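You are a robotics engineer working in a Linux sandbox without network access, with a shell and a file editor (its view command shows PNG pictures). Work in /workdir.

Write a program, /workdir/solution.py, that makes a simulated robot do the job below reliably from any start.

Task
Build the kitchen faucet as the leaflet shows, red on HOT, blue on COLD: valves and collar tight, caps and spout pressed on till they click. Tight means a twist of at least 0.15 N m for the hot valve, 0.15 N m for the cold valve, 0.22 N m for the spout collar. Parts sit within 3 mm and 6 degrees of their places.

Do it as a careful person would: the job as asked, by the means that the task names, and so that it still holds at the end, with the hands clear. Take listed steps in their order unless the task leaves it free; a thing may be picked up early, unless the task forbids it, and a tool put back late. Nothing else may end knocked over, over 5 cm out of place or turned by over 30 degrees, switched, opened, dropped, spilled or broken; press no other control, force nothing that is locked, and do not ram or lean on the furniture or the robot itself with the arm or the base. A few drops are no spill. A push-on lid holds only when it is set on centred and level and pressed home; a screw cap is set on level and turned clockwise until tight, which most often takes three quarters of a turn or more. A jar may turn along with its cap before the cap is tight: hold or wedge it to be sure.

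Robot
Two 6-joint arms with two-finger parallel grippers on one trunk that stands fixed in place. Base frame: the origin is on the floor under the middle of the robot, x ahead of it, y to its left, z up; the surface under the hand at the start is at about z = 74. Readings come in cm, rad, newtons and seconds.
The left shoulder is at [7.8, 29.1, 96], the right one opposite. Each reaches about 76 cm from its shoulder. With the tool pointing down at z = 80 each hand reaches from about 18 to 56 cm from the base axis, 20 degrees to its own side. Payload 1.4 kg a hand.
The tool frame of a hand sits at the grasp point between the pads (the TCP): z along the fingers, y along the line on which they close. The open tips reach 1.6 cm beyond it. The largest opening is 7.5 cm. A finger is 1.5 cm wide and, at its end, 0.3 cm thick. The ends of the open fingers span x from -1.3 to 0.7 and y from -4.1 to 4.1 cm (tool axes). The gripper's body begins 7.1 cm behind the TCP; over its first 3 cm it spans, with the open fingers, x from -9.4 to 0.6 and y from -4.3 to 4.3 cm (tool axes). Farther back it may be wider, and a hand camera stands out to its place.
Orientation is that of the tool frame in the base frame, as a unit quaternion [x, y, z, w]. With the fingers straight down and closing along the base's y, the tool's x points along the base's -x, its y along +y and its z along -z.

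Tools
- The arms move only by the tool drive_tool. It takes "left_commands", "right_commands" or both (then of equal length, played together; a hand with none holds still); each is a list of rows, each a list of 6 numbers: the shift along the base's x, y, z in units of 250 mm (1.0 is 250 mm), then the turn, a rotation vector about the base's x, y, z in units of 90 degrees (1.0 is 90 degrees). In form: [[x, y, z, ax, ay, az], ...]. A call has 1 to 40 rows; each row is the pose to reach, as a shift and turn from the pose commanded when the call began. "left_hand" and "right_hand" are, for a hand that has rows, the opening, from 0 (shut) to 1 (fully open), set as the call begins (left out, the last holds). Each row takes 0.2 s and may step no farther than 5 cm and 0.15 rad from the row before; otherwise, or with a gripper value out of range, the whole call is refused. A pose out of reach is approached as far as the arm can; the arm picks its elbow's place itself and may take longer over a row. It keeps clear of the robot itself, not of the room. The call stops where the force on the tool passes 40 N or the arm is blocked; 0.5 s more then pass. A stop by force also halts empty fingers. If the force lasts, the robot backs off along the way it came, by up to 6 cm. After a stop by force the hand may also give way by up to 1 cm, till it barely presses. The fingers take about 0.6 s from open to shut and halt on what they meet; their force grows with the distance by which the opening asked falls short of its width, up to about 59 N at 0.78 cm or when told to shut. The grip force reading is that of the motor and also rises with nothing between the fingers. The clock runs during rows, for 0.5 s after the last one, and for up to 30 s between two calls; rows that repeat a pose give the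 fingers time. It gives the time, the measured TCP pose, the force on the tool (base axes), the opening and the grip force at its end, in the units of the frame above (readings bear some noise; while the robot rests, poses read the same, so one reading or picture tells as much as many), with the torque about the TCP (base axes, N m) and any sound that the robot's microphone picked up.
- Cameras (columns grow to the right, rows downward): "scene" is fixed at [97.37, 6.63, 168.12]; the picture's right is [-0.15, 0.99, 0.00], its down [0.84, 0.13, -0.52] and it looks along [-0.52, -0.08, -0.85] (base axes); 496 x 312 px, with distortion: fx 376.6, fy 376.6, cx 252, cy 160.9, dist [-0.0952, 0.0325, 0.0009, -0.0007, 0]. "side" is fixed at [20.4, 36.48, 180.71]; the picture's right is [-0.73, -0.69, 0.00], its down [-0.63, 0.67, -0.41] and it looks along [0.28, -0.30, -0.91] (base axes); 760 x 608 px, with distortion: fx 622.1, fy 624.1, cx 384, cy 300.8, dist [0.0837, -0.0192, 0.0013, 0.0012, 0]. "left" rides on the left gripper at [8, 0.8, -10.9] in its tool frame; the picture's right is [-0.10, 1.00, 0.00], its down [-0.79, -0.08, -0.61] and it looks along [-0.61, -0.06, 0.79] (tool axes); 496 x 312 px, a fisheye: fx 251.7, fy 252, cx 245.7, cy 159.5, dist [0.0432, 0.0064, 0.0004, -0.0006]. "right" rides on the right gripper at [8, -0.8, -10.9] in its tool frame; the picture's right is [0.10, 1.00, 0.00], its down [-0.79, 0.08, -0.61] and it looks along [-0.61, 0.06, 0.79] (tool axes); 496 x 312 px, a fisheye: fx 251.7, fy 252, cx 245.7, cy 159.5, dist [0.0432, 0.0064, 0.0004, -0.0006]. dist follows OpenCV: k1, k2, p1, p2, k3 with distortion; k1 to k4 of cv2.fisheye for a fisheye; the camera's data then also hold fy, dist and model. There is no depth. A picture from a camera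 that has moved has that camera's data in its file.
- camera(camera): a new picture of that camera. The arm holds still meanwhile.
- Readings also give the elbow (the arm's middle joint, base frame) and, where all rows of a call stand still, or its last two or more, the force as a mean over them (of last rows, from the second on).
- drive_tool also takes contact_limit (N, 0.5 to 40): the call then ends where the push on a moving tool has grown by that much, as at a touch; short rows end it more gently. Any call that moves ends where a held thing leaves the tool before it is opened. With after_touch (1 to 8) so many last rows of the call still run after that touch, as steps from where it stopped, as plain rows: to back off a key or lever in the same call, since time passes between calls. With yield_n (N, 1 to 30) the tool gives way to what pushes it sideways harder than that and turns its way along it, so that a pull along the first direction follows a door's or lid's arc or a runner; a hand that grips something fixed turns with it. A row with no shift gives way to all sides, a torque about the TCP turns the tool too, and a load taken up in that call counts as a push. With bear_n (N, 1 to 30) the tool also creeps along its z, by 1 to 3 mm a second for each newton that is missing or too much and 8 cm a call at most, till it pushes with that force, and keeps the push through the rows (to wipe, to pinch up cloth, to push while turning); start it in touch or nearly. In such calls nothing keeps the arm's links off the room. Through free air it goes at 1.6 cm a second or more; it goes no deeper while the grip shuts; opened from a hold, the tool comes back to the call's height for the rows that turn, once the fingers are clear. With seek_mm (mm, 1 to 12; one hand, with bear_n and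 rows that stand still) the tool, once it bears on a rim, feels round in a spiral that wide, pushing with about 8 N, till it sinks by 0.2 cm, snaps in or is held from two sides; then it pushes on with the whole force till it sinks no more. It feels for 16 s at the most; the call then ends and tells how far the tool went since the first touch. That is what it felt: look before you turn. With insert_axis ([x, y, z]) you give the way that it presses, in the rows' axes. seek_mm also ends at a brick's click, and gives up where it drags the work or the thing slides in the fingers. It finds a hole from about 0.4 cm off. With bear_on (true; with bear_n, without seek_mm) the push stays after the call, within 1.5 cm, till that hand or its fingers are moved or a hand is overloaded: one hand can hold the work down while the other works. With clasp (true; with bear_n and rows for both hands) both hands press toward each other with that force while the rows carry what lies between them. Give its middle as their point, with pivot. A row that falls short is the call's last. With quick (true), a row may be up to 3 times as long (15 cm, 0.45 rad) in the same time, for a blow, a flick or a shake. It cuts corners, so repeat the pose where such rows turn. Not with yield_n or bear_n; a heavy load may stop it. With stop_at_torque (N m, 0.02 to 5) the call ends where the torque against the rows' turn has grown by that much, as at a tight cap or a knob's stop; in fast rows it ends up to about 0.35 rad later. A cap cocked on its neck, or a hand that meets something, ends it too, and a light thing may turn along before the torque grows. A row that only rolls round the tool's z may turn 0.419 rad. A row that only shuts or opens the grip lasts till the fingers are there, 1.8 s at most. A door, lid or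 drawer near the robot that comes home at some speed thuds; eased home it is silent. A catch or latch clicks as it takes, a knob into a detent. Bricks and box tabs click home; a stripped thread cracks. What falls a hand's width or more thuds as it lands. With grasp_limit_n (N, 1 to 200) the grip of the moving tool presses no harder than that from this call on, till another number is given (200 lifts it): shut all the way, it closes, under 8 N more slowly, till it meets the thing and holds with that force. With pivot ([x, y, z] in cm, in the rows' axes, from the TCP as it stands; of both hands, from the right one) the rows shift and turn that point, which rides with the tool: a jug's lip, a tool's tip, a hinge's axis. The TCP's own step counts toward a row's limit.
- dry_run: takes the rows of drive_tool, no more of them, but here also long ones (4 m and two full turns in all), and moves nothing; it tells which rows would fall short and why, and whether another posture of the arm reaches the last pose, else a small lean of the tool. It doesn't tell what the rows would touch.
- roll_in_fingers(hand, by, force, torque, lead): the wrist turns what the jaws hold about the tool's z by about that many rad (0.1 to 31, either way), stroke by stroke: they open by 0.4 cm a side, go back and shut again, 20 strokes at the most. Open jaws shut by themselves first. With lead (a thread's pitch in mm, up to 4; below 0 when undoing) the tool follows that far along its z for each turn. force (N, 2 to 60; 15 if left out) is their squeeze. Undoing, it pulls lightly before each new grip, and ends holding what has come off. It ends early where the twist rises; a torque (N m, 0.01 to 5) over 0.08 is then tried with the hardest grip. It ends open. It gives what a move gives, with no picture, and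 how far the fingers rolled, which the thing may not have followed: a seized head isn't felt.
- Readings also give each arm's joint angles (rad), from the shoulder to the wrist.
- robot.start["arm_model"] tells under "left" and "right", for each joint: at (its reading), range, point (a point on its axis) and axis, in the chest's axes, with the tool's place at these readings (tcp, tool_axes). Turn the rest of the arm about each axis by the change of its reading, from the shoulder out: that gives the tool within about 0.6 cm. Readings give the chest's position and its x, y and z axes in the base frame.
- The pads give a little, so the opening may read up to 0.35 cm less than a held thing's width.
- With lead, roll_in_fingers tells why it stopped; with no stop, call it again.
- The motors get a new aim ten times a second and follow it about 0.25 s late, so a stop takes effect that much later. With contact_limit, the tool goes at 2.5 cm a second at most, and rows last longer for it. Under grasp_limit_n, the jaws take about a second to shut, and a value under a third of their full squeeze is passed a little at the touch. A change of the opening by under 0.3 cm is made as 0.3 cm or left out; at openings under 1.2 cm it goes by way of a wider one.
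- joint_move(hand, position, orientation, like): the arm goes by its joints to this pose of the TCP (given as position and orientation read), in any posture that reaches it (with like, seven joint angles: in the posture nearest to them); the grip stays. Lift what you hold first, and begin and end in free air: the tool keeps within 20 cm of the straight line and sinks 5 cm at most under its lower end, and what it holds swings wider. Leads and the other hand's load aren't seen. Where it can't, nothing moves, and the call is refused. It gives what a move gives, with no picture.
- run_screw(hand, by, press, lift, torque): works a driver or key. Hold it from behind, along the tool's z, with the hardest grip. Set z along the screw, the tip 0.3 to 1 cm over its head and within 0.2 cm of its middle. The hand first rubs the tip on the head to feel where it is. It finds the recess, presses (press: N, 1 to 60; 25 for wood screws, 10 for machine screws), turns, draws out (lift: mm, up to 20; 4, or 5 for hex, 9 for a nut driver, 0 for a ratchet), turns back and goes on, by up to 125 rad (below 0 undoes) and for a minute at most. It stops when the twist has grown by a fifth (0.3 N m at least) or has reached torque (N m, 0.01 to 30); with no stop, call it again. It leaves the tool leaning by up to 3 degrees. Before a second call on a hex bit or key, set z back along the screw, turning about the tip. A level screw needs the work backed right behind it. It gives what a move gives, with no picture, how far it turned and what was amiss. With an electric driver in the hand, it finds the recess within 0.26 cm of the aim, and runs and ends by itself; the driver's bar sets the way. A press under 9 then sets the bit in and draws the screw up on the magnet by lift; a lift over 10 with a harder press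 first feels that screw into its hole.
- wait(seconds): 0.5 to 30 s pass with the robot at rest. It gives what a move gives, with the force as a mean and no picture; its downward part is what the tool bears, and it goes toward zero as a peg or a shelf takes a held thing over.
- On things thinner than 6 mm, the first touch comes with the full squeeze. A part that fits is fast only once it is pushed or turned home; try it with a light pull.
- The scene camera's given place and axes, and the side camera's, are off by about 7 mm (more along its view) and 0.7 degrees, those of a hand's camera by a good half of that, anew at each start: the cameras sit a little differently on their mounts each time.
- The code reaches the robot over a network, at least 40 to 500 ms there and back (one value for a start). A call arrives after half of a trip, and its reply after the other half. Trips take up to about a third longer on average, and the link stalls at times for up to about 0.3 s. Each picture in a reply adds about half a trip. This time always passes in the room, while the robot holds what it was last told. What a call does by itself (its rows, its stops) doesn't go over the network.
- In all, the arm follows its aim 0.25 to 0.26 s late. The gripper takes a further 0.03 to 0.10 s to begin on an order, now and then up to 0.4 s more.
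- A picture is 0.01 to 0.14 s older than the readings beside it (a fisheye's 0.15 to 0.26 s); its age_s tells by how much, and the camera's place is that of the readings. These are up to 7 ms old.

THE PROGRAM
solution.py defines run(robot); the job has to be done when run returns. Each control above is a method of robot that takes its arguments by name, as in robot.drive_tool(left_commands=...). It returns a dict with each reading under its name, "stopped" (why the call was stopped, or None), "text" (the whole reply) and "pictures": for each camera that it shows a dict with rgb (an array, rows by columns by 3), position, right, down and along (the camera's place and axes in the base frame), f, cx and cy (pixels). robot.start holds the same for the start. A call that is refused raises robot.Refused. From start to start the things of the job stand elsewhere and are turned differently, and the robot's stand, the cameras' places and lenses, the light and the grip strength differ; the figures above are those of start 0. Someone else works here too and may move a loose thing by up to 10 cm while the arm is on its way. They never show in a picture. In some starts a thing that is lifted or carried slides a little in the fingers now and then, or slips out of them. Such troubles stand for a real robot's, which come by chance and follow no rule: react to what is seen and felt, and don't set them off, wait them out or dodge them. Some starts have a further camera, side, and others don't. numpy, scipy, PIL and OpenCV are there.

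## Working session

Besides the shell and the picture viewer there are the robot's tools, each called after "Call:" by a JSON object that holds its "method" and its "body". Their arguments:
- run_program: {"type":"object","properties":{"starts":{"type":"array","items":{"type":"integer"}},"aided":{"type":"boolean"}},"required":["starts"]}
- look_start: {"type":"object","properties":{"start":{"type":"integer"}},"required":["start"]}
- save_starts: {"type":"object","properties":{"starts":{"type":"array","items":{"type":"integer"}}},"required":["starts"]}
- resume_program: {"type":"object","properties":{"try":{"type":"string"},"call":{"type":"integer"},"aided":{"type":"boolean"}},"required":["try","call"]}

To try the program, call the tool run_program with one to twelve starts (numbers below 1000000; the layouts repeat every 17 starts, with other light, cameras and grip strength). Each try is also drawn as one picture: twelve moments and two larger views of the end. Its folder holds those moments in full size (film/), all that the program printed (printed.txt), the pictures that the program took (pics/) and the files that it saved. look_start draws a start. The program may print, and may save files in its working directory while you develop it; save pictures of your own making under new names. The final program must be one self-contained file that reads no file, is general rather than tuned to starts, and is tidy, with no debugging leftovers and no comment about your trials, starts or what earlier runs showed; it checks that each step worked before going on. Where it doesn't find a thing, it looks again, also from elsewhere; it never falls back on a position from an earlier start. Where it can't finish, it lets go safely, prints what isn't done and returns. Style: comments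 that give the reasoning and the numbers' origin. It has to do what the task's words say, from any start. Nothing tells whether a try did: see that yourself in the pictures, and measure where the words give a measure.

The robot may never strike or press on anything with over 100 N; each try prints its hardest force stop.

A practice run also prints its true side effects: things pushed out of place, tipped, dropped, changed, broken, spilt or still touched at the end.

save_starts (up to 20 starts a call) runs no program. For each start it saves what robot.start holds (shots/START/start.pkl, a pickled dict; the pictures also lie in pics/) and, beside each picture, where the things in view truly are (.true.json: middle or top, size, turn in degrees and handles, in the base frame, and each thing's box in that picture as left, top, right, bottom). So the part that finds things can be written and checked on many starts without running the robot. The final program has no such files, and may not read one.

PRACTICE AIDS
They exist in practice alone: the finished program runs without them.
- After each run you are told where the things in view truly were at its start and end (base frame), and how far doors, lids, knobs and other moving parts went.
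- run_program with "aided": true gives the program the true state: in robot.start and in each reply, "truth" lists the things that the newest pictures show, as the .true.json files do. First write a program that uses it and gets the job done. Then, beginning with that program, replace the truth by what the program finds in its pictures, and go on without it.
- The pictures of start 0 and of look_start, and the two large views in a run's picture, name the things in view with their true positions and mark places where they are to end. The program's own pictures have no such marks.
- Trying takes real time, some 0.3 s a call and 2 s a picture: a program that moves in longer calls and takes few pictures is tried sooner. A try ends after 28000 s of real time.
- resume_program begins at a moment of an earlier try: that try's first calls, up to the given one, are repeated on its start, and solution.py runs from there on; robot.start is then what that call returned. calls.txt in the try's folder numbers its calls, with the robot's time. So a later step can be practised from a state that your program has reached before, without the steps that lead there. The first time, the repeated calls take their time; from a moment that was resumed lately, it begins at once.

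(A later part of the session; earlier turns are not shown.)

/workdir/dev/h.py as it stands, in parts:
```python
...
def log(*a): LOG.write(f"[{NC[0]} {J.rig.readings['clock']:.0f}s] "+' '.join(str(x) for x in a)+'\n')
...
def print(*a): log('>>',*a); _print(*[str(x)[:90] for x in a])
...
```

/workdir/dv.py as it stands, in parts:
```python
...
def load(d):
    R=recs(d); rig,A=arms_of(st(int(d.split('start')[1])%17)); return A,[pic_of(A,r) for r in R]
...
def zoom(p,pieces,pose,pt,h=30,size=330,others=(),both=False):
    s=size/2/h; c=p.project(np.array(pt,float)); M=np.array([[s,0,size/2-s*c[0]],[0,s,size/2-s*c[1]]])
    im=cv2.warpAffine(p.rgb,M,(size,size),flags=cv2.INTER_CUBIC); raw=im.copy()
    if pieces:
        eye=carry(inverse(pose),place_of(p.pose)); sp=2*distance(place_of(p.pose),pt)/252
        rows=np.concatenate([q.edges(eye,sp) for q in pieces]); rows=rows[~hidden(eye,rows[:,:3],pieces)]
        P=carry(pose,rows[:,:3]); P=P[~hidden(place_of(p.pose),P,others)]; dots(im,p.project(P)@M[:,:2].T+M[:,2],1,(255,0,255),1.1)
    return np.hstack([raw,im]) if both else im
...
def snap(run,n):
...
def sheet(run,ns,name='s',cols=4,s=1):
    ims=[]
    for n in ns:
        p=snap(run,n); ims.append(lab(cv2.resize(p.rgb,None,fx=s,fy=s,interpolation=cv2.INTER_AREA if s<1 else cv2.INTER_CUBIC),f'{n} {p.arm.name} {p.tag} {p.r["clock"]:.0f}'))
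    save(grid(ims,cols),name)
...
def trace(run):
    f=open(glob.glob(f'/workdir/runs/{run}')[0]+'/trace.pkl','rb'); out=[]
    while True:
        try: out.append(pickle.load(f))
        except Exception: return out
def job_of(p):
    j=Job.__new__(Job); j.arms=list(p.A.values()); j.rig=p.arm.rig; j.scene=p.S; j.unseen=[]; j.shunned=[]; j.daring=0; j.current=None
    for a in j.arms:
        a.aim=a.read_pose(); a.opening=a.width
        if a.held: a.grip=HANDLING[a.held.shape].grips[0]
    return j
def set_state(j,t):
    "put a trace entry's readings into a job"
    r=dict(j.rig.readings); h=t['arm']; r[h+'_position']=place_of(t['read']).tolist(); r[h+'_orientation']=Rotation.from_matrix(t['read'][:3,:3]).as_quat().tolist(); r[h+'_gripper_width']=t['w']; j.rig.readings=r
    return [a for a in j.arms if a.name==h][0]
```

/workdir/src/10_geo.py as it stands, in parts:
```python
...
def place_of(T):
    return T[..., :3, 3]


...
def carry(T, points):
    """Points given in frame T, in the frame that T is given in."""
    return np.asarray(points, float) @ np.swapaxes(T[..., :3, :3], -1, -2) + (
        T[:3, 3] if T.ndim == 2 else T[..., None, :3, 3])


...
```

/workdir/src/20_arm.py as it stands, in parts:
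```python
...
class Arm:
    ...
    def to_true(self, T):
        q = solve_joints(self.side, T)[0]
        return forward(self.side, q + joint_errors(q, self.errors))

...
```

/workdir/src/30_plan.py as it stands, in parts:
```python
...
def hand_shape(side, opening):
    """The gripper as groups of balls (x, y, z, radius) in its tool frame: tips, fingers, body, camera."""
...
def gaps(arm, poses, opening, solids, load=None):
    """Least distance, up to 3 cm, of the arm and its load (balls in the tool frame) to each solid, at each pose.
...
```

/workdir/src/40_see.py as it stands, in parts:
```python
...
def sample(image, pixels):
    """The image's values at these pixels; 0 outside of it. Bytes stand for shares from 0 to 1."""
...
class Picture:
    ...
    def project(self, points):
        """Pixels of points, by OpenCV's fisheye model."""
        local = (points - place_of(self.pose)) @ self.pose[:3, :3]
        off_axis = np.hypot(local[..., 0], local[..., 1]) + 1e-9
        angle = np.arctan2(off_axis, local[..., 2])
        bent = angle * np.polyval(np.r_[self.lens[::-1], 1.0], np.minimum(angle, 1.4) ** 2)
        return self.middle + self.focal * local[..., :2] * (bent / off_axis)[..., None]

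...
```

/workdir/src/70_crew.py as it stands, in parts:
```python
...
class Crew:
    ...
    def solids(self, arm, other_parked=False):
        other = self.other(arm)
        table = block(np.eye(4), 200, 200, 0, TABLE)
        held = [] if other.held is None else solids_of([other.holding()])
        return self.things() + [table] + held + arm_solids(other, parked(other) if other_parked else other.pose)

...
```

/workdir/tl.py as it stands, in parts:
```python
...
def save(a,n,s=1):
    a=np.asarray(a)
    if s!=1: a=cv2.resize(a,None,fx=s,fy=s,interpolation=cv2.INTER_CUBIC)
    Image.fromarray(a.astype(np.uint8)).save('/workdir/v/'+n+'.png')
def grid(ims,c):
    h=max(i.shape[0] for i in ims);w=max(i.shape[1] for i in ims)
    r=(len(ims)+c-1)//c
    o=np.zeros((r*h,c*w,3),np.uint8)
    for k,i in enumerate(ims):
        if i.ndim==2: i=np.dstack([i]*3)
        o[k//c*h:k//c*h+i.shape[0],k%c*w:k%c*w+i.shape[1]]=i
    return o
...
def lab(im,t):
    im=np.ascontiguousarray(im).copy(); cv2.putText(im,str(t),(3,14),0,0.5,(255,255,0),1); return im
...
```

```bash
cd /workdir; grep -n "handle" runs/032_start76/log.txt | cut -c1-200 | head -30; python3 - <<'E'
from dv import *
T=trace('032_start76')
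for t in T:
    if 705<t['n']<730: print(t['n'],t['ctx'],t['arm'],t['rows'],{k:(v if not isinstance(v,list) else '') for k,v in t['k'].items() if 'comm' not in k},t['ok'],'aim',place_of(t['aim']),'read',place_of(t['read']),'true',place_of(t['true']),'f',t['f'],'w',t['w'],'q',t['q'])
E
```

```text
4:[101 192s] loose [('seal', 1.36), ('handle', 1.23), ('hot valve', 1.14), ('hot cap', 1.06), ('shroud', 1.05), ('collar', 1.05), ('shroud', 0.95), ('cold valve', 0.92), ('washer', 0.92), ('washer', 0
105:[707 1313s] STEP hot handle
106:[707 1313s]    next_move handle left grip 0 cost 5.5 tilt 30>30 from [20.94 -9.97 74.96] rest (array([27.88, 35.15, 74.  ]), np.True_)
108:[715 1335s]    next_move handle left grip 0 cost 5.3 tilt 30>30 from [ 20.87 -10.01  75.05] rest (array([27.88, 35.15, 74.  ]), np.True_)
110:[722 1348s]    take SETBACK the fingers met something on their way to the handle
111:[722 1348s] >> Setback: the fingers met something on their way to the handle
112:[722 1348s] STEP hot handle
113:[722 1348s]    next_move handle left grip 0 cost 8.3 tilt 30>30 from [ 20.87 -10.01  75.05] rest (array([27.88, 35.15, 74.  ]), np.True_)
115:[730 1368s]    next_move handle left grip 0 cost 8.6 tilt 30>30 from [20.94 -9.98 75.14] rest (array([27.88, 35.15, 74.  ]), np.True_)
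117:[737 1381s]    take SETBACK the fingers met something on their way to the handle
118:[737 1381s] >> Setback: the fingers met something on their way to the handle
119:[737 1381s] STEP hot handle
120:[737 1381s]    next_move handle left grip 0 cost 11.6 tilt 30>30 from [20.94 -9.98 75.14] rest (array([27.88, 35.15, 74.  ]), np.True_)
122:[745 1400s]    next_move handle left grip 0 cost 11.0 tilt 30>30 from [ 20.92 -10.02  75.2 ] rest (array([27.88, 35.15, 74.  ]), np.True_)
124:[752 1413s]    take SETBACK the fingers met something on their way to the handle
125:[752 1413s] >> Setback: the fingers met something on their way to the handle
126:[752 1413s] STEP hot handle
127:[752 1413s]    next_move handle left grip 0 cost 14.0 tilt 30>30 from [ 20.92 -10.02  75.2 ] rest (array([27.88, 35.15, 74.  ]), np.True_)
129:[760 1432s]    next_move handle left grip 0 cost 14.2 tilt 30>30 from [ 20.95 -10.    75.24] rest (array([27.88, 35.15, 74.  ]), np.True_)
131:[767 1445s]    take SETBACK the fingers met something on their way to the handle
132:[767 1445s] >> Setback: the fingers met something on their way to the handle
133:[767 1445s] STEP hot handle
134:[767 1445s]    next_move handle left grip 0 cost 17.2 tilt 30>30 from [ 20.95 -10.    75.24] rest (array([27.88, 35.15, 74.  ]), np.True_)
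136:[774 1462s]    next_move handle left grip 0 cost 17.8 tilt 30>30 from [ 20.97 -10.04  74.99] rest (array([27.88, 35.15, 74.  ]), np.True_)
138:[781 1475s]    take SETBACK the fingers met something on their way to the handle
139:[781 1475s] >> Setback: the fingers met something on their way to the handle
140:[781 1475s] STEP hot handle
141:[781 1475s]    next_move handle left grip 0 cost 20.8 tilt 30>30 from [ 20.97 -10.04  74.99] rest (array([27.88, 35.15, 74.  ]), np.True_)
143:[788 1493s]    next_move handle left grip 0 cost 20.3 tilt 30>30 from [ 20.88 -10.07  74.99] rest (array([27.88, 35.15, 74.  ]), np.True_)
145:[795 1506s]    take SETBACK the fingers met something on their way to the handle
708 inspect right 18 {} True aim [ 25.26 -33.08 102.78] read [ 25.34 -33.12 102.68] true [ 25.09 -33.04 102.9 ] f [1.3, -0.7, 0.5] w 6.17 q [-0.157, -0.239, 0.0, 1.833, 1.401, 1.532, -0.164]
709 inspect left 19 {} True aim [24.73 -7.36 87.02] read [24.8  -7.33 87.13] true [24.68 -6.83 87.37] f [-0.6, -0.5, 1.1] w 7.5 q [1.026, 0.606, 0.0, 1.457, 1.072, 1.122, -1.58]
712 inspect left 23 {} True aim [23.09 -9.13 88.89] read [23.11 -9.17 88.99] true [22.97 -8.4  89.35] f [-2.5, 2.0, -0.4] w 7.5 q [1.044, 0.71, 0.0, 1.229, 1.201, 1.515, 1.147]
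713 inspect left 5 {} True aim [ 24.03 -10.23  82.69] read [ 23.95 -10.25  82.87] true [23.78 -9.47 83.23] f [-0.6, -0.2, -0.1] w 7.5 q [1.045, 0.78, 0.0, 1.351, 1.014, 1.553, 1.429]
716 take left 6 {} True aim [23.39 -9.84 79.  ] read [23.54 -9.92 79.  ] true [23.63 -9.4  79.74] f [-0.4, -1.0, 0.8] w 7.5 q [0.913, 1.08, 0.0, 1.114, 1.168, 1.145, 1.127]
719 approach left 5 {'contact_limit': 8} False aim [ 21.15 -10.41  75.19] read [ 21.79 -10.19  76.09] true [21.89 -9.68 76.84] f [-0.6, 1.6, 0.0] w 7.5 q [0.948, 1.107, 0.0, 1.189, 1.056, 1.136, 1.15]
720 approach left 2 {'contact_limit': 8} False aim [ 21.15 -10.41  75.19] read [ 21.72 -10.26  76.11] true [21.82 -9.75 76.86] f [-0.4, 1.2, 0.7] w 7.5 q [0.949, 1.105, 0.0, 1.19, 1.052, 1.134, 1.155]
721 approach left 1 {} True aim [ 21.72 -10.26  76.11] read [ 21.76 -10.24  76.12] true [21.86 -9.73 76.87] f [-0.5, -0.6, 2.1] w 7.5 q [0.946, 1.105, 0.0, 1.194, 1.051, 1.131, 1.155]
722 take left 4 {} True aim [24.01 -9.69 80.71] read [23.84 -9.78 80.4 ] true [23.94 -9.27 81.14] f [0.5, -0.8, -0.2] w 7.5 q [0.902, 1.072, 0.0, 1.084, 1.218, 1.133, 1.117]
723 inspect left 23 {} True aim [24.64 -6.72 88.54] read [24.64 -6.65 88.46] true [24.55 -6.16 88.72] f [0.8, -1.4, -0.1] w 7.5 q [1.019, 0.641, 0.0, 1.351, 1.182, 1.124, -1.37]
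724 inspect left 3 {} True aim [24.67 -7.4  87.11] read [24.63 -7.26 87.09] true [24.52 -6.77 87.34] f [0.7, -1.0, -1.2] w 7.5 q [1.03, 0.625, 0.0, 1.428, 1.105, 1.122, -1.571]
727 inspect left 23 {} True aim [23.02 -9.16 88.89] read [22.99 -9.2  88.95] true [22.85 -8.43 89.31] f [1.2, -0.6, -0.4] w 7.5 q [1.042, 0.696, 0.0, 1.255, 1.178, 1.506, 1.161]
728 inspect left 6 {} True aim [ 23.96 -10.26  82.79] read [ 23.92 -10.28  82.93] true [23.74 -9.5  83.29] f [-0.5, -0.6, 0.0] w 7.5 q [1.044, 0.766, 0.0, 1.372, 0.993, 1.546, 1.442]
```

```bash
cd /workdir; sed -n 105,118p runs/032_start76/log.txt | cut -c1-330; sed -n 717,722p runs/032_start76/calls.txt | cut -c1-500; python3 - <<'E'
from dv import *
sheet('032_start76',[125,126,127,128],cols=2,s=1.5)
E
```

```text
[707 1313s] STEP hot handle
[707 1313s]    next_move handle left grip 0 cost 5.5 tilt 30>30 from [20.94 -9.97 74.96] rest (array([27.88, 35.15, 74.  ]), np.True_)
[715 1335s]    inspect pic 126 1.20 0.50/228 0.41/178 moved [-0.06 -0.04  0.1 ] err [-0.11 -0.31  0.25] tilt 0/0 true [21.3, -9.8, 74.8] yaw -75.0
[715 1335s]    next_move handle left grip 0 cost 5.3 tilt 30>30 from [ 20.87 -10.01  75.05] rest (array([27.88, 35.15, 74.  ]), np.True_)
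[721 1347s]    approach FAILED [0.61 0.17 0.93]
[722 1348s]    take SETBACK the fingers met something on their way to the handle
[722 1348s] >> Setback: the fingers met something on their way to the handle
[722 1348s] STEP hot handle
[722 1348s]    next_move handle left grip 0 cost 8.3 tilt 30>30 from [ 20.87 -10.01  75.05] rest (array([27.88, 35.15, 74.  ]), np.True_)
[730 1368s]    inspect pic 129 1.21 0.51/233 0.41/184 moved [0.07 0.03 0.09] err [-0.04 -0.28  0.34] tilt 0/0 true [21.3, -9.8, 74.8] yaw -75.0
[730 1368s]    next_move handle left grip 0 cost 8.6 tilt 30>30 from [20.94 -9.98 75.14] rest (array([27.88, 35.15, 74.  ]), np.True_)
[736 1379s]    approach FAILED [0.65 0.18 0.96]
[737 1381s]    take SETBACK the fingers met something on their way to the handle
[737 1381s] >> Setback: the fingers met something on their way to the handle
717 1341.2 s wait
718 1341.6 s camera
719 1344.5 s drive_tool
720 1345.8 s drive_tool
721 1346.8 s drive_tool
722 1348.5 s drive_tool
```

View /workdir/v/s.png

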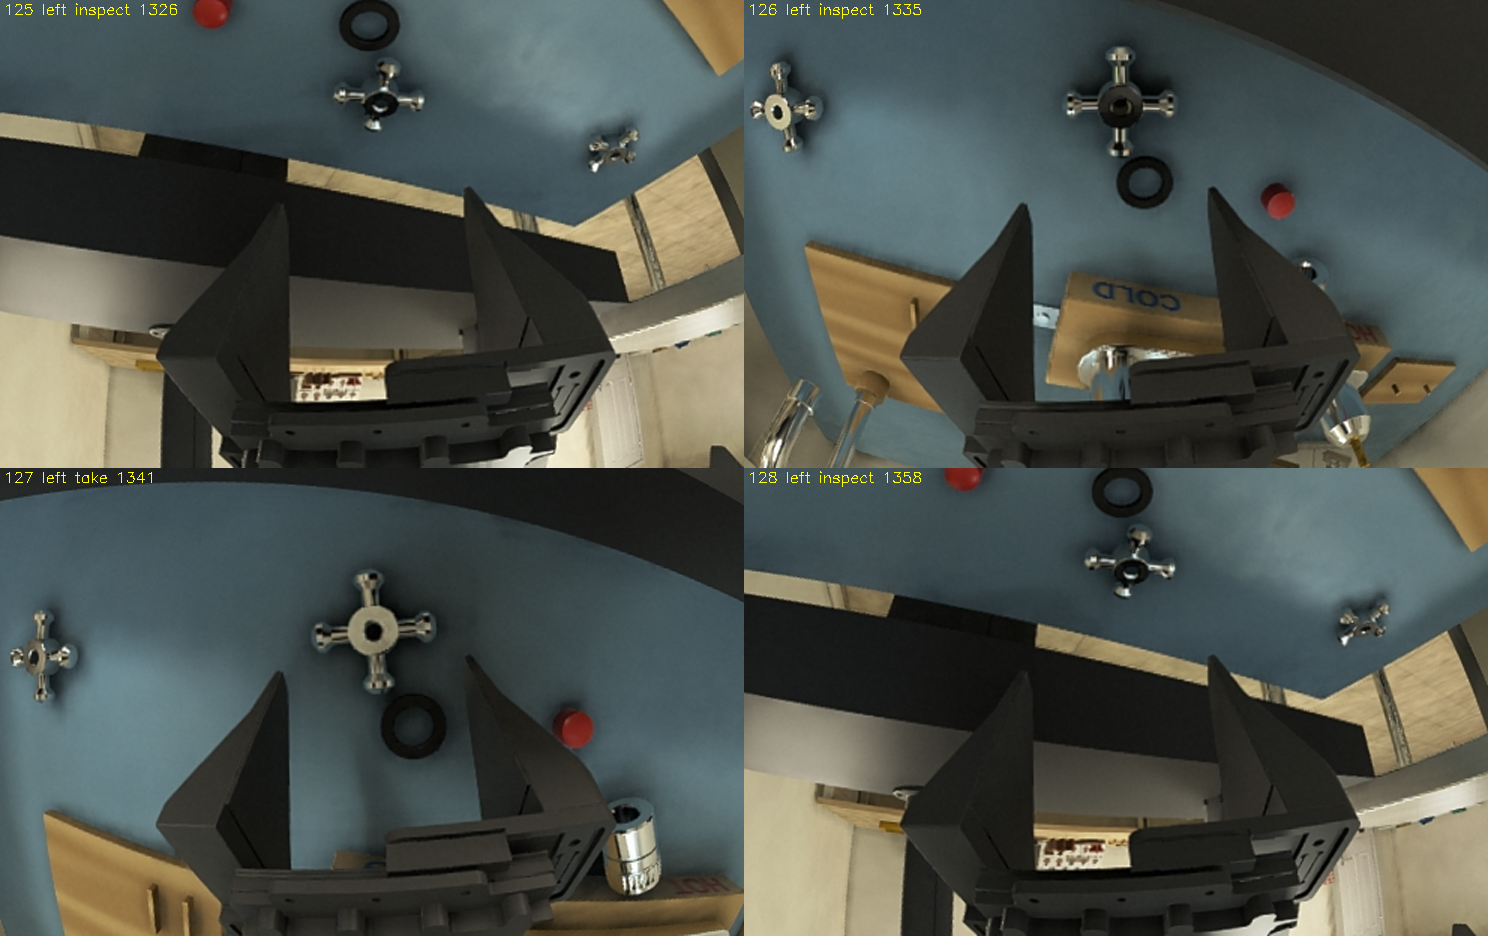

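```bash
cd /workdir; python3 - <<'E'
from dv import *
T=trace('032_start76'); p=snap('032_start76',127); j=job_of(p)
t=[t for t in T if t['n']==720][0]; a=set_state(j,t)
S=j.solids(a)
for name,pose in (('stop',a.pose),('goal',a.to_true(t['aim']))):
    g=gaps(a,pose[None],7.5,S)[0]
    print(name,[(k,np.round(place_of(S[k].pose),1).tolist(),np.round(S[k].half,1).tolist(),round(g[k],2)) for k in np.argsort(g)[:6]])
    for gi,b in enumerate(hand_shape(a.side,7.5)):
        P=carry(pose,b[:,:3]); k=P[:,2].argmin(); print('   group',gi,'lowest',P[k],b[k])
print([(x['name'],x['centre'],x['tilt'],x['yaw']) for x in p.truth])
print([(q.shape.name,np.round(q.middle,1).tolist()) for q in p.S.loose])
print(p.G)
E
```

```text
stop [(np.int64(5), [38.1, 5.2, 75.5], [5.0, 15.0, 1.5], np.float64(0.79)), (np.int64(6), [38.1, 5.2, 77.7], [3.0, 13.0, 0.7], np.float64(1.2)), (np.int64(36), [38.1, -4.9, 84.7], [0.7, 0.7, 1.5], np.float64(1.55)), (np.int64(1), [3.5, 0.0, 87.5], [14.6, 45.5, 1.0], np.float64(1.8)), (np.int64(22), [25.4, -7.1, 74.4], [1.7, 1.7, 0.2], np.float64(1.87)), (np.int64(30), [20.9, -10.0, 75.1], [2.9, 2.9, 0.8], np.float64(1.92))]
   group 0 lowest [ 22.36 -13.75  75.29] [-0.41 -4.02  1.57  0.  ]
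   group 1 lowest [ 23.59 -13.63  75.7 ] [-1.26 -4.2   0.6   0.  ]
   group 2 lowest [ 24.96 -13.5   76.13] [-2.23 -4.4  -0.45  0.  ]
   group 3 lowest [ 34.28 -13.04  76.46] [-10.    -6.17  -5.3    0.  ]
   group 4 lowest [30.85 -7.54 84.2 ] [ -4.4   0.  -11.    3. ]
   group 5 lowest [27.54 -7.95 87.26] [  0.    0.4 -12.    0.6]
goal [(np.int64(5), [38.1, 5.2, 75.5], [5.0, 15.0, 1.5], np.float64(0.6)), (np.int64(1), [3.5, 0.0, 87.5], [14.6, 45.5, 1.0], np.float64(0.73)), (np.int64(30), [20.9, -10.0, 75.1], [2.9, 2.9, 0.8], np.float64(1.14)), (np.int64(39), [0.0, 0.0, 37.0], [200.0, 200.0, 37.0], np.float64(1.22)), (np.int64(22), [25.4, -7.1, 74.4], [1.7, 1.7, 0.2], np.float64(1.24)), (np.int64(6), [38.1, 5.2, 77.7], [3.0, 13.0, 0.7], np.float64(1.37))]
   group 0 lowest [ 21.82 -13.9   74.38] [-0.41 -4.02  1.57  0.  ]
   group 1 lowest [ 23.05 -13.77  74.79] [-1.26 -4.2   0.6   0.  ]
   group 2 lowest [ 24.42 -13.62  75.22] [-2.23 -4.4  -0.45  0.  ]
   group 3 lowest [ 33.73 -13.07  75.53] [-10.    -6.17  -5.3    0.  ]
   group 4 lowest [30.27 -7.59 83.27] [ -4.4   0.  -11.    3. ]
   group 5 lowest [26.96 -8.02 86.33] [  0.    0.4 -12.    0.6]
[('jumper washer', [38.5, -5.2, 80.2], 0, -2.0), ('valve shroud', [38.5, 15.1, 81.0], 0, 44.0), ('cross handle', [25.3, -31.0, 74.8], 0, -173.0), ('jumper washer', [38.5, 15.1, 80.2], 0, -103.0), ('valve shroud', [38.5, -5.1, 81.0], 0, 63.0), ('cross handle', [21.3, -9.8, 74.8], 0, -75.0), ('spout seal', [25.7, -7.0, 74.2], 0, -61.0), ('hot valve', [38.5, 15.2, 82.8], 0, 133.0), ('hot index cap', [24.4, 1.5, 74.8], 0, 110.0), ('cold valve', [38.5, -5.2, 82.8], 0, 104.0), ('cold index cap', [21.1, 39.2, 74.8], 0, -131.0), ('spout collar', [30.5, 7.1, 75.7], 90, -58.0), ('swan neck spout', [47.4, -27.2, 83.5], 1, -91.0), ('spout board',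 [46.6, -24.2, 75.6], 0, -91.0)]
[('seal', [25.4, -7.1, 74.4]), ('hot cap', [23.9, 1.6, 74.8]), ('collar', [29.8, 8.4, 75.7]), ('spout', [47.4, -26.7, 83.4]), ('handle', [25.2, -31.0, 74.9]), ('cold cap', [20.0, 39.6, 74.7]), ('handle', [20.9, -10.0, 75.1])]
[[ 1.   -0.01  0.   -0.39]
 [ 0.01  1.    0.   -0.04]
 [ 0.    0.    1.    0.  ]
 [ 0.    0.    0.    1.  ]]
```

```bash
cd /workdir; python3 - <<'E'
import pickle,glob,re
for run,name in (('032_start83','valve shroud'),('032_start84','spout collar'),('032_start77','valve shroud')):
    L=open(f'runs/{run}/log.txt').read().split('\n')
    print(run)
    for l in L:
        if 'dev drop' in l and 'Setback' not in l and 'SETBACK' not in l: last=l
        if 'Setback: dev drop' in l and name.split()[-1] in l: print('  ',last[:100],l[:60])
    prev=None
    for f in sorted(glob.glob(f'runs/{run}/snap*.pkl')):
        r=pickle.load(open(f,'rb')); ts=[(t['centre'],t['tilt']) for t in r['truth'] or [] if t['name']==name and t['tilt']>20]
        if ts and ts!=prev: print('    ',r['n'],round(r['r']['clock']),r['tag'],ts); prev=ts
E
```

```text
032_start83
   [701 1243s] dev drop at [46.08 21.15 84.3 ] [701 1243s] >> Setback: dev drop hot shroud
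   [800 1393s] dev drop at [33.01 10.21 87.93] [800 1393s] >> Setback: dev drop cold shroud
     134 1249 search [([49.3, 19.6, 76.1], 90)]
     153 1400 search [([75.7, -3.8, 2.1], 90)]
032_start84
   [1131 1612s] dev drop at [44.46  5.09 80.17] [1131 1612s] >> Setback: dev drop collar
     1 7  [([39.6, 14.5, 75.7], 90)]
     180 1618 search [([17.6, -3.7, 6.3], 90)]
     231 1882 search [([17.6, -3.8, 6.3], 90)]
     246 1951 search [([17.6, -3.7, 6.3], 90)]
     274 2092 search [([17.6, -3.8, 6.3], 90)]
032_start77
   [579 1015s] dev drop at [54.11 19.46 90.96] [579 1015s] >> Setback: dev drop hot shroud
   [702 1202s] dev drop at [46.94 -1.48 91.44] [702 1202s] >> Setback: dev drop cold shroud
     102 1020 search [([64.5, 25.3, 76.1], 90)]
     124 1209 search [([25.7, -8.1, 2.1], 90)]
```

```bash
cd /workdir; grep -n -A22 "dev drop at \[33.01" runs/032_start83/log.txt | cut -c1-260; echo; grep -n -A12 "dev drop at \[44.46" runs/032_start84/log.txt | cut -c1-260; echo;  grep -n -A6 "dev drop at \[46.94" runs/032_start77/log.txt | cut -c1-260
```

```text
128:[800 1393s] dev drop at [33.01 10.21 87.93]
129-[800 1393s]    set_down SETBACK dev drop cold shroud
130-[800 1393s] >> Setback: dev drop cold shroud
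131-[801 1394s]    ! None heard: thud, thud, thud, thud
132-[830 1437s]    search pic 161 for ['shroud'] near [33.01 10.21 87.93] {'reach': np.float64(13.238826948140325)} found [] truth [('valve shroud', [75.7, -3.8, 2.1], 90), ('valve shroud', [43.5, 10.2, 81.0], 0)]
133-[830 1437s] STEP cold shroud
134-[836 1449s]    check pic 163 BLIND False rating 0.62 0.17/142 0.36/158 off [ 0.56 -0.97 -0.24] err [  0.41 -20.89  -0.28] tilt 10/0 true [43.5, 10.2, 81.0] yaw -14.0
135-[836 1449s]    next_move shroud right grip 0 cost 0.1 tilt 7>8 from [ 43.28 -10.36  80.72] rest None
136-[842 1457s]    inspect pic 165 0.94 0.38/191 0.46/130 moved [-1.11  4.59 -0.29] err [ -0.65 -16.3   -0.57] tilt 83/0 true [43.5, 10.2, 81.0] yaw -14.0
137-[842 1457s]    next_move shroud left grip 0 cost 4.3 tilt 59>52 from [42.18 -5.77 80.43] rest (array([31.33, -3.16, 76.1 ]), np.False_)
138-[852 1483s]    inspect SETBACK the shroud isn't where it was
139-[852 1483s] >> Setback: the shroud isn't where it was
140-[880 1523s]    search pic 177 for ['shroud'] near [42.18 -5.77 80.43] {'reach': np.float64(13.238826948140325)} found [] truth [('valve shroud', [75.7, -3.8, 2.1], 90), ('valve shroud', [43.5, 10.2, 81.0], 0)]
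141-[880 1523s] STEP cold shroud
142-[886 1534s]    check pic 179 BLIND False rating 0.61 0.27/121 0.27/135 off [ 0.17 -0.88 -0.65] err [  0.29 -20.95  -0.67] tilt 7/0 true [43.5, 10.2, 81.0] yaw -14.0
143-[886 1534s]    next_move shroud right grip 0 cost 0.0 tilt 3>8 from [ 43.16 -10.41  80.33] rest None
144-[895 1548s]    inspect SETBACK the shroud isn't where it was
145-[895 1548s] >> Setback: the shroud isn't where it was
146-[923 1588s]    search pic 191 for ['shroud'] near [ 43.16 -10.41  80.33] {'reach': np.float64(13.238826948140325)} found [] truth [('valve shroud', [75.7, -3.8, 2.1], 90), ('valve shroud', [43.5, 10.2, 81.0], 0)]
147-[923 1588s] STEP cold shroud
148-[930 1604s]    check pic 193 BLIND False rating 0.51 0.11/157 0.32/180 off [ 0.48 -0.95  0.12] err [  0.39 -21.     0.1 ] tilt 7/0 true [43.5, 10.2, 81.0] yaw -14.0
149-[1006 1746s]    search pic 218 for ['shroud'] near None {'away': 30.0} found [('shroud', 0.81, [62.9, 26.3, 76.1])] truth [('valve shroud', [75.7, -3.8, 2.1], 90), ('valve shroud', [43.5, 10.2, 81.0], 0)]
150-[1006 1746s]    next_move shroud left grip 0 cost 4.0 tilt 17>7 from [62.94 26.31 76.08] rest (array([31.33, -8.36, 76.1 ]), np.False_)

178:[1131 1612s] dev drop at [44.46  5.09 80.17]
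179-[1131 1612s]    insert SETBACK dev drop collar
180-[1131 1612s] >> Setback: dev drop collar
181-[1133 1616s]    ! None heard: thud
182-[1161 1647s]    search pic 188 for ['collar'] near [44.46  5.09 80.17] {'reach': np.float64(12.830194339616977)} found [] truth [('spout collar', [17.6, -3.7, 6.3], 90)]
183-[1161 1647s] STEP collar
184-[1168 1665s]    check pic 190 BLIND False rating 0.39 0.16/249 0.14/243 off [-0.68 -0.2   0.08] err [35.03  8.92 75.54] tilt 11/90 true [17.6, -3.7, 6.3] yaw -177.0
185-[1245 1790s]    search pic 215 for ['collar'] near None {'away': 30.0} found [('collar', 0.59, [75.4, 37.8, 75.7])] truth [('spout collar', [17.6, -3.7, 6.3], 90)]
186-[1245 1790s]    next_move collar NONE
187-[1255 1820s]    inspect SETBACK the collar isn't where it was
188-[1255 1820s] >> Setback: the collar isn't where it was
189-[1264 1828s]    search pic 221 for ['collar'] near [75.42 37.84 75.72] {'reach': np.float64(12.830194339616977)} found [] truth [('spout collar', [17.6, -3.7, 6.3], 90)]
190-[1264 1828s] STEP collar

129:[702 1202s] dev drop at [46.94 -1.48 91.44]
130-[702 1202s]    insert SETBACK dev drop cold shroud
131-[702 1202s] >> Setback: dev drop cold shroud
132-[727 1236s]    search pic 130 for ['shroud'] near [46.94 -1.48 91.44] {'reach': np.float64(13.238826948140325)} found [] truth [('valve shroud', [53.6, 15.1, 81.0], 0), ('valve shroud', [25.7, -8.1, 2.1], 90)]
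133-[727 1236s] STEP cold shroud
134-[734 1254s]    check pic 132 BLIND False rating 0.48 0.23/143 0.19/160 off [-0.2  -0.71 -0.24] err [  0.09 -20.92  -0.28] tilt 9/0 true [53.6, 15.1, 81.0] yaw 150.0
135-[801 1373s]    search pic 154 for ['shroud'] near None {'away': 30.0} found [] truth [('valve shroud', [53.6, 15.1, 81.0], 0), ('valve shroud', [25.7, -8.1, 2.1], 90)]
```

```bash
cd /workdir; grep -n -A14 "left the tool" runs/032_start81/log.txt | cut -c1-250 | head -40; grep -n -A10 "left the tool" runs/032_start82/log.txt | cut -c1-250 | head -30
```

```text
16:[141 255s]    ! stopped in row 9 (left hand): the held thing left the tool; the commanded pose is now the measured one
17-[142 256s] dev drop at [49.93 17.95 82.14]
18-[142 256s]    insert SETBACK dev drop hot washer
19-[142 256s] >> Setback: dev drop hot washer
20-[159 276s]    search pic 47 for ['washer', 'cold cap'] near [49.93 17.95 82.14] {'reach': np.float64(11.577973383805949)} found [('washer', 1.08, [50.9, 19.8, 74.6])] truth [('jumper washer', [59.0, 13.8, 75.4], 0), ('jumper washer', [51.0, 19.6, 
21-[159 276s] STEP hot washer
22-[159 276s]    next_move washer left grip 1 cost 10.8 tilt 1>1 from [50.91 19.82 74.62] rest (array([32.97, 10.03, 75.03]), np.False_)
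23-[165 290s]    inspect pic 49 1.13 0.64/72 0.65/73 moved [ 0.15 -0.03  0.01] err [ 0.13 -0.05  0.04] tilt 106/106 true [51.0, 19.6, 74.6] yaw 81.0
24-[165 290s]    next_move washer left grip 1 cost 10.8 tilt 1>1 from [51.06 19.79 74.64] rest (array([32.97, 10.03, 75.03]), np.False_)
25-[173 307s]    take pic 50 0.65/73 0.64/72 0.63/75 width 1.76 force 58.4 hold [0.61 0.   0.69]
26-[182 320s]    sink 2.00 3.0 75.87/1 75.75/0 75.58/0 75.48/-0 75.27/0 75.22/3 75.14/10 foot [-20.43  14.95]
27-[186 325s]    set_down ok
28-[186 325s]    next_move washer left grip 0 cost 0.1 tilt 23>23 from [58.96 14.12 75.43] rest None
29-[193 335s]    inspect pic 52 1.17 0.67/88 0.65/88 moved [ 0.08  0.02 -0.1 ] err [ 0.08  0.07 -0.07] tilt 0/0 true [59.0, 13.8, 75.4] yaw -20.0
30-[193 335s]    next_move washer left grip 0 cost 0.1 tilt 23>23 from [59.03 14.14 75.33] rest None
--
73:[451 757s]    ! stopped in row 9 (right hand): the held thing left the tool; the commanded pose is now the measured one
74:[452 758s]    set_down SETBACK stopped in row 9 (right hand): the held thing left the tool; the commanded pose is now the measured one
75:[452 758s] >> Setback: stopped in row 9 (right hand): the held thing left the tool; the commanded pose is now the measured one
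76-[481 791s]    search pic 118 for ['hot valve'] near [ 52.2  -10.59  83.52] {'reach': np.float64(13.280243893371345)} found [] truth [('hot valve', [56.5, -9.8, 79.7], 90)]
77-[481 791s] STEP hot valve
78-[488 807s]    check pic 120 BLIND False rating 0.19 0.11/129 0.09/128 off [ 0.03  0.39 -1.35] err [-2.93 15.06  2.23] tilt 5/90 true [56.5, -9.8, 79.7] yaw -4.0
79-[561 927s]    search pic 144 for ['hot valve'] near None {'away': 30.0} found [] truth [('hot valve', [56.5, -9.8, 79.7], 90)]
80-[646 1079s]    search pic 172 for ['hot valve'] near None {'away': 24.0} found [] truth [('hot valve', [56.5, -9.8, 79.7], 90)]
81-[758 1285s]    search pic 209 for ['hot valve'] near None {'away': 20.0} found [] truth [('hot valve', [56.5, -9.8, 79.7], 90)]
82-[758 1285s] >> Giving up: no hot valve was found
83-[759 1296s] >> Not done: hot valve, cold valve, hot shroud, cold shroud, hot handle, cold handle, hot cap, cold cap, seal, collar, spout
84-[759 1296s] END cpu 146 MB 303 pics 209
43:[267 511s]    ! stopped in row 9 (right hand): the held thing left the tool; the commanded pose is now the measured one
44:[268 512s]    set_down SETBACK stopped in row 9 (right hand): the held thing left the tool; the commanded pose is now the measured one
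45:[268 512s] >> Setback: stopped in row 9 (right hand): the held thing left the tool; the commanded pose is now the measured one
46-[295 553s]    search pic 76 for ['hot valve'] near [44.27  3.76 85.25] {'reach': np.float64(13.280243893371345)} found [] truth [('hot valve', [45.4, 3.5, 80.1], 79)]
47-[295 553s] STEP hot valve
48-[301 564s]    check pic 78 BLIND False rating 0.19 0.13/143 0.06/141 off [-0.5   0.65 -0.15] err [-1.86  6.79  2.97] tilt 13/79 true [45.4, 3.5, 80.1] yaw 167.0
49-[371 704s]    search pic 101 for ['hot valve'] near None {'away': 30.0} found [] truth [('hot valve', [45.4, 3.5, 80.1], 79)]
50-[461 898s]    search pic 130 for ['hot valve'] near None {'away': 24.0} found [] truth [('hot valve', [45.4, 3.5, 80.1], 79)]
51-[575 1161s]    search pic 167 for ['hot valve'] near None {'away': 20.0} found [] truth [('hot valve', [45.4, 3.5, 80.1], 79)]
52-[575 1161s] >> Giving up: no hot valve was found
53-[576 1172s] >> Not done: hot valve, cold valve, hot shroud, cold shroud, hot handle, cold handle, hot cap, cold cap, seal, collar, spout
54-[576 1172s] END cpu 105 MB 302 pics 167
```

```bash
cd /workdir; python3 - <<'E'
from dv import *
ims=[]
for run,ns,c in (('032_start81',range(109,121),(56.5,-9.8,79.7)),('032_start82',range(68,80),(45.4,3.5,80.1))):
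    k=0
    for n in ns:
        p=snap(run,n); pt=carry(p.G,c); uv=p.project(pt)
        if sample(p.free,uv[None])[0]>.5 and k<6:
            ims.append(lab(zoom(p,[],None,pt,h=55,size=300),f'{n} {p.tag}')); k+=1
    while k<6: ims.append(np.zeros((300,300,3),np.uint8)); k+=1
save(grid(ims,6),'s')
E
```

```text
(no output)
```

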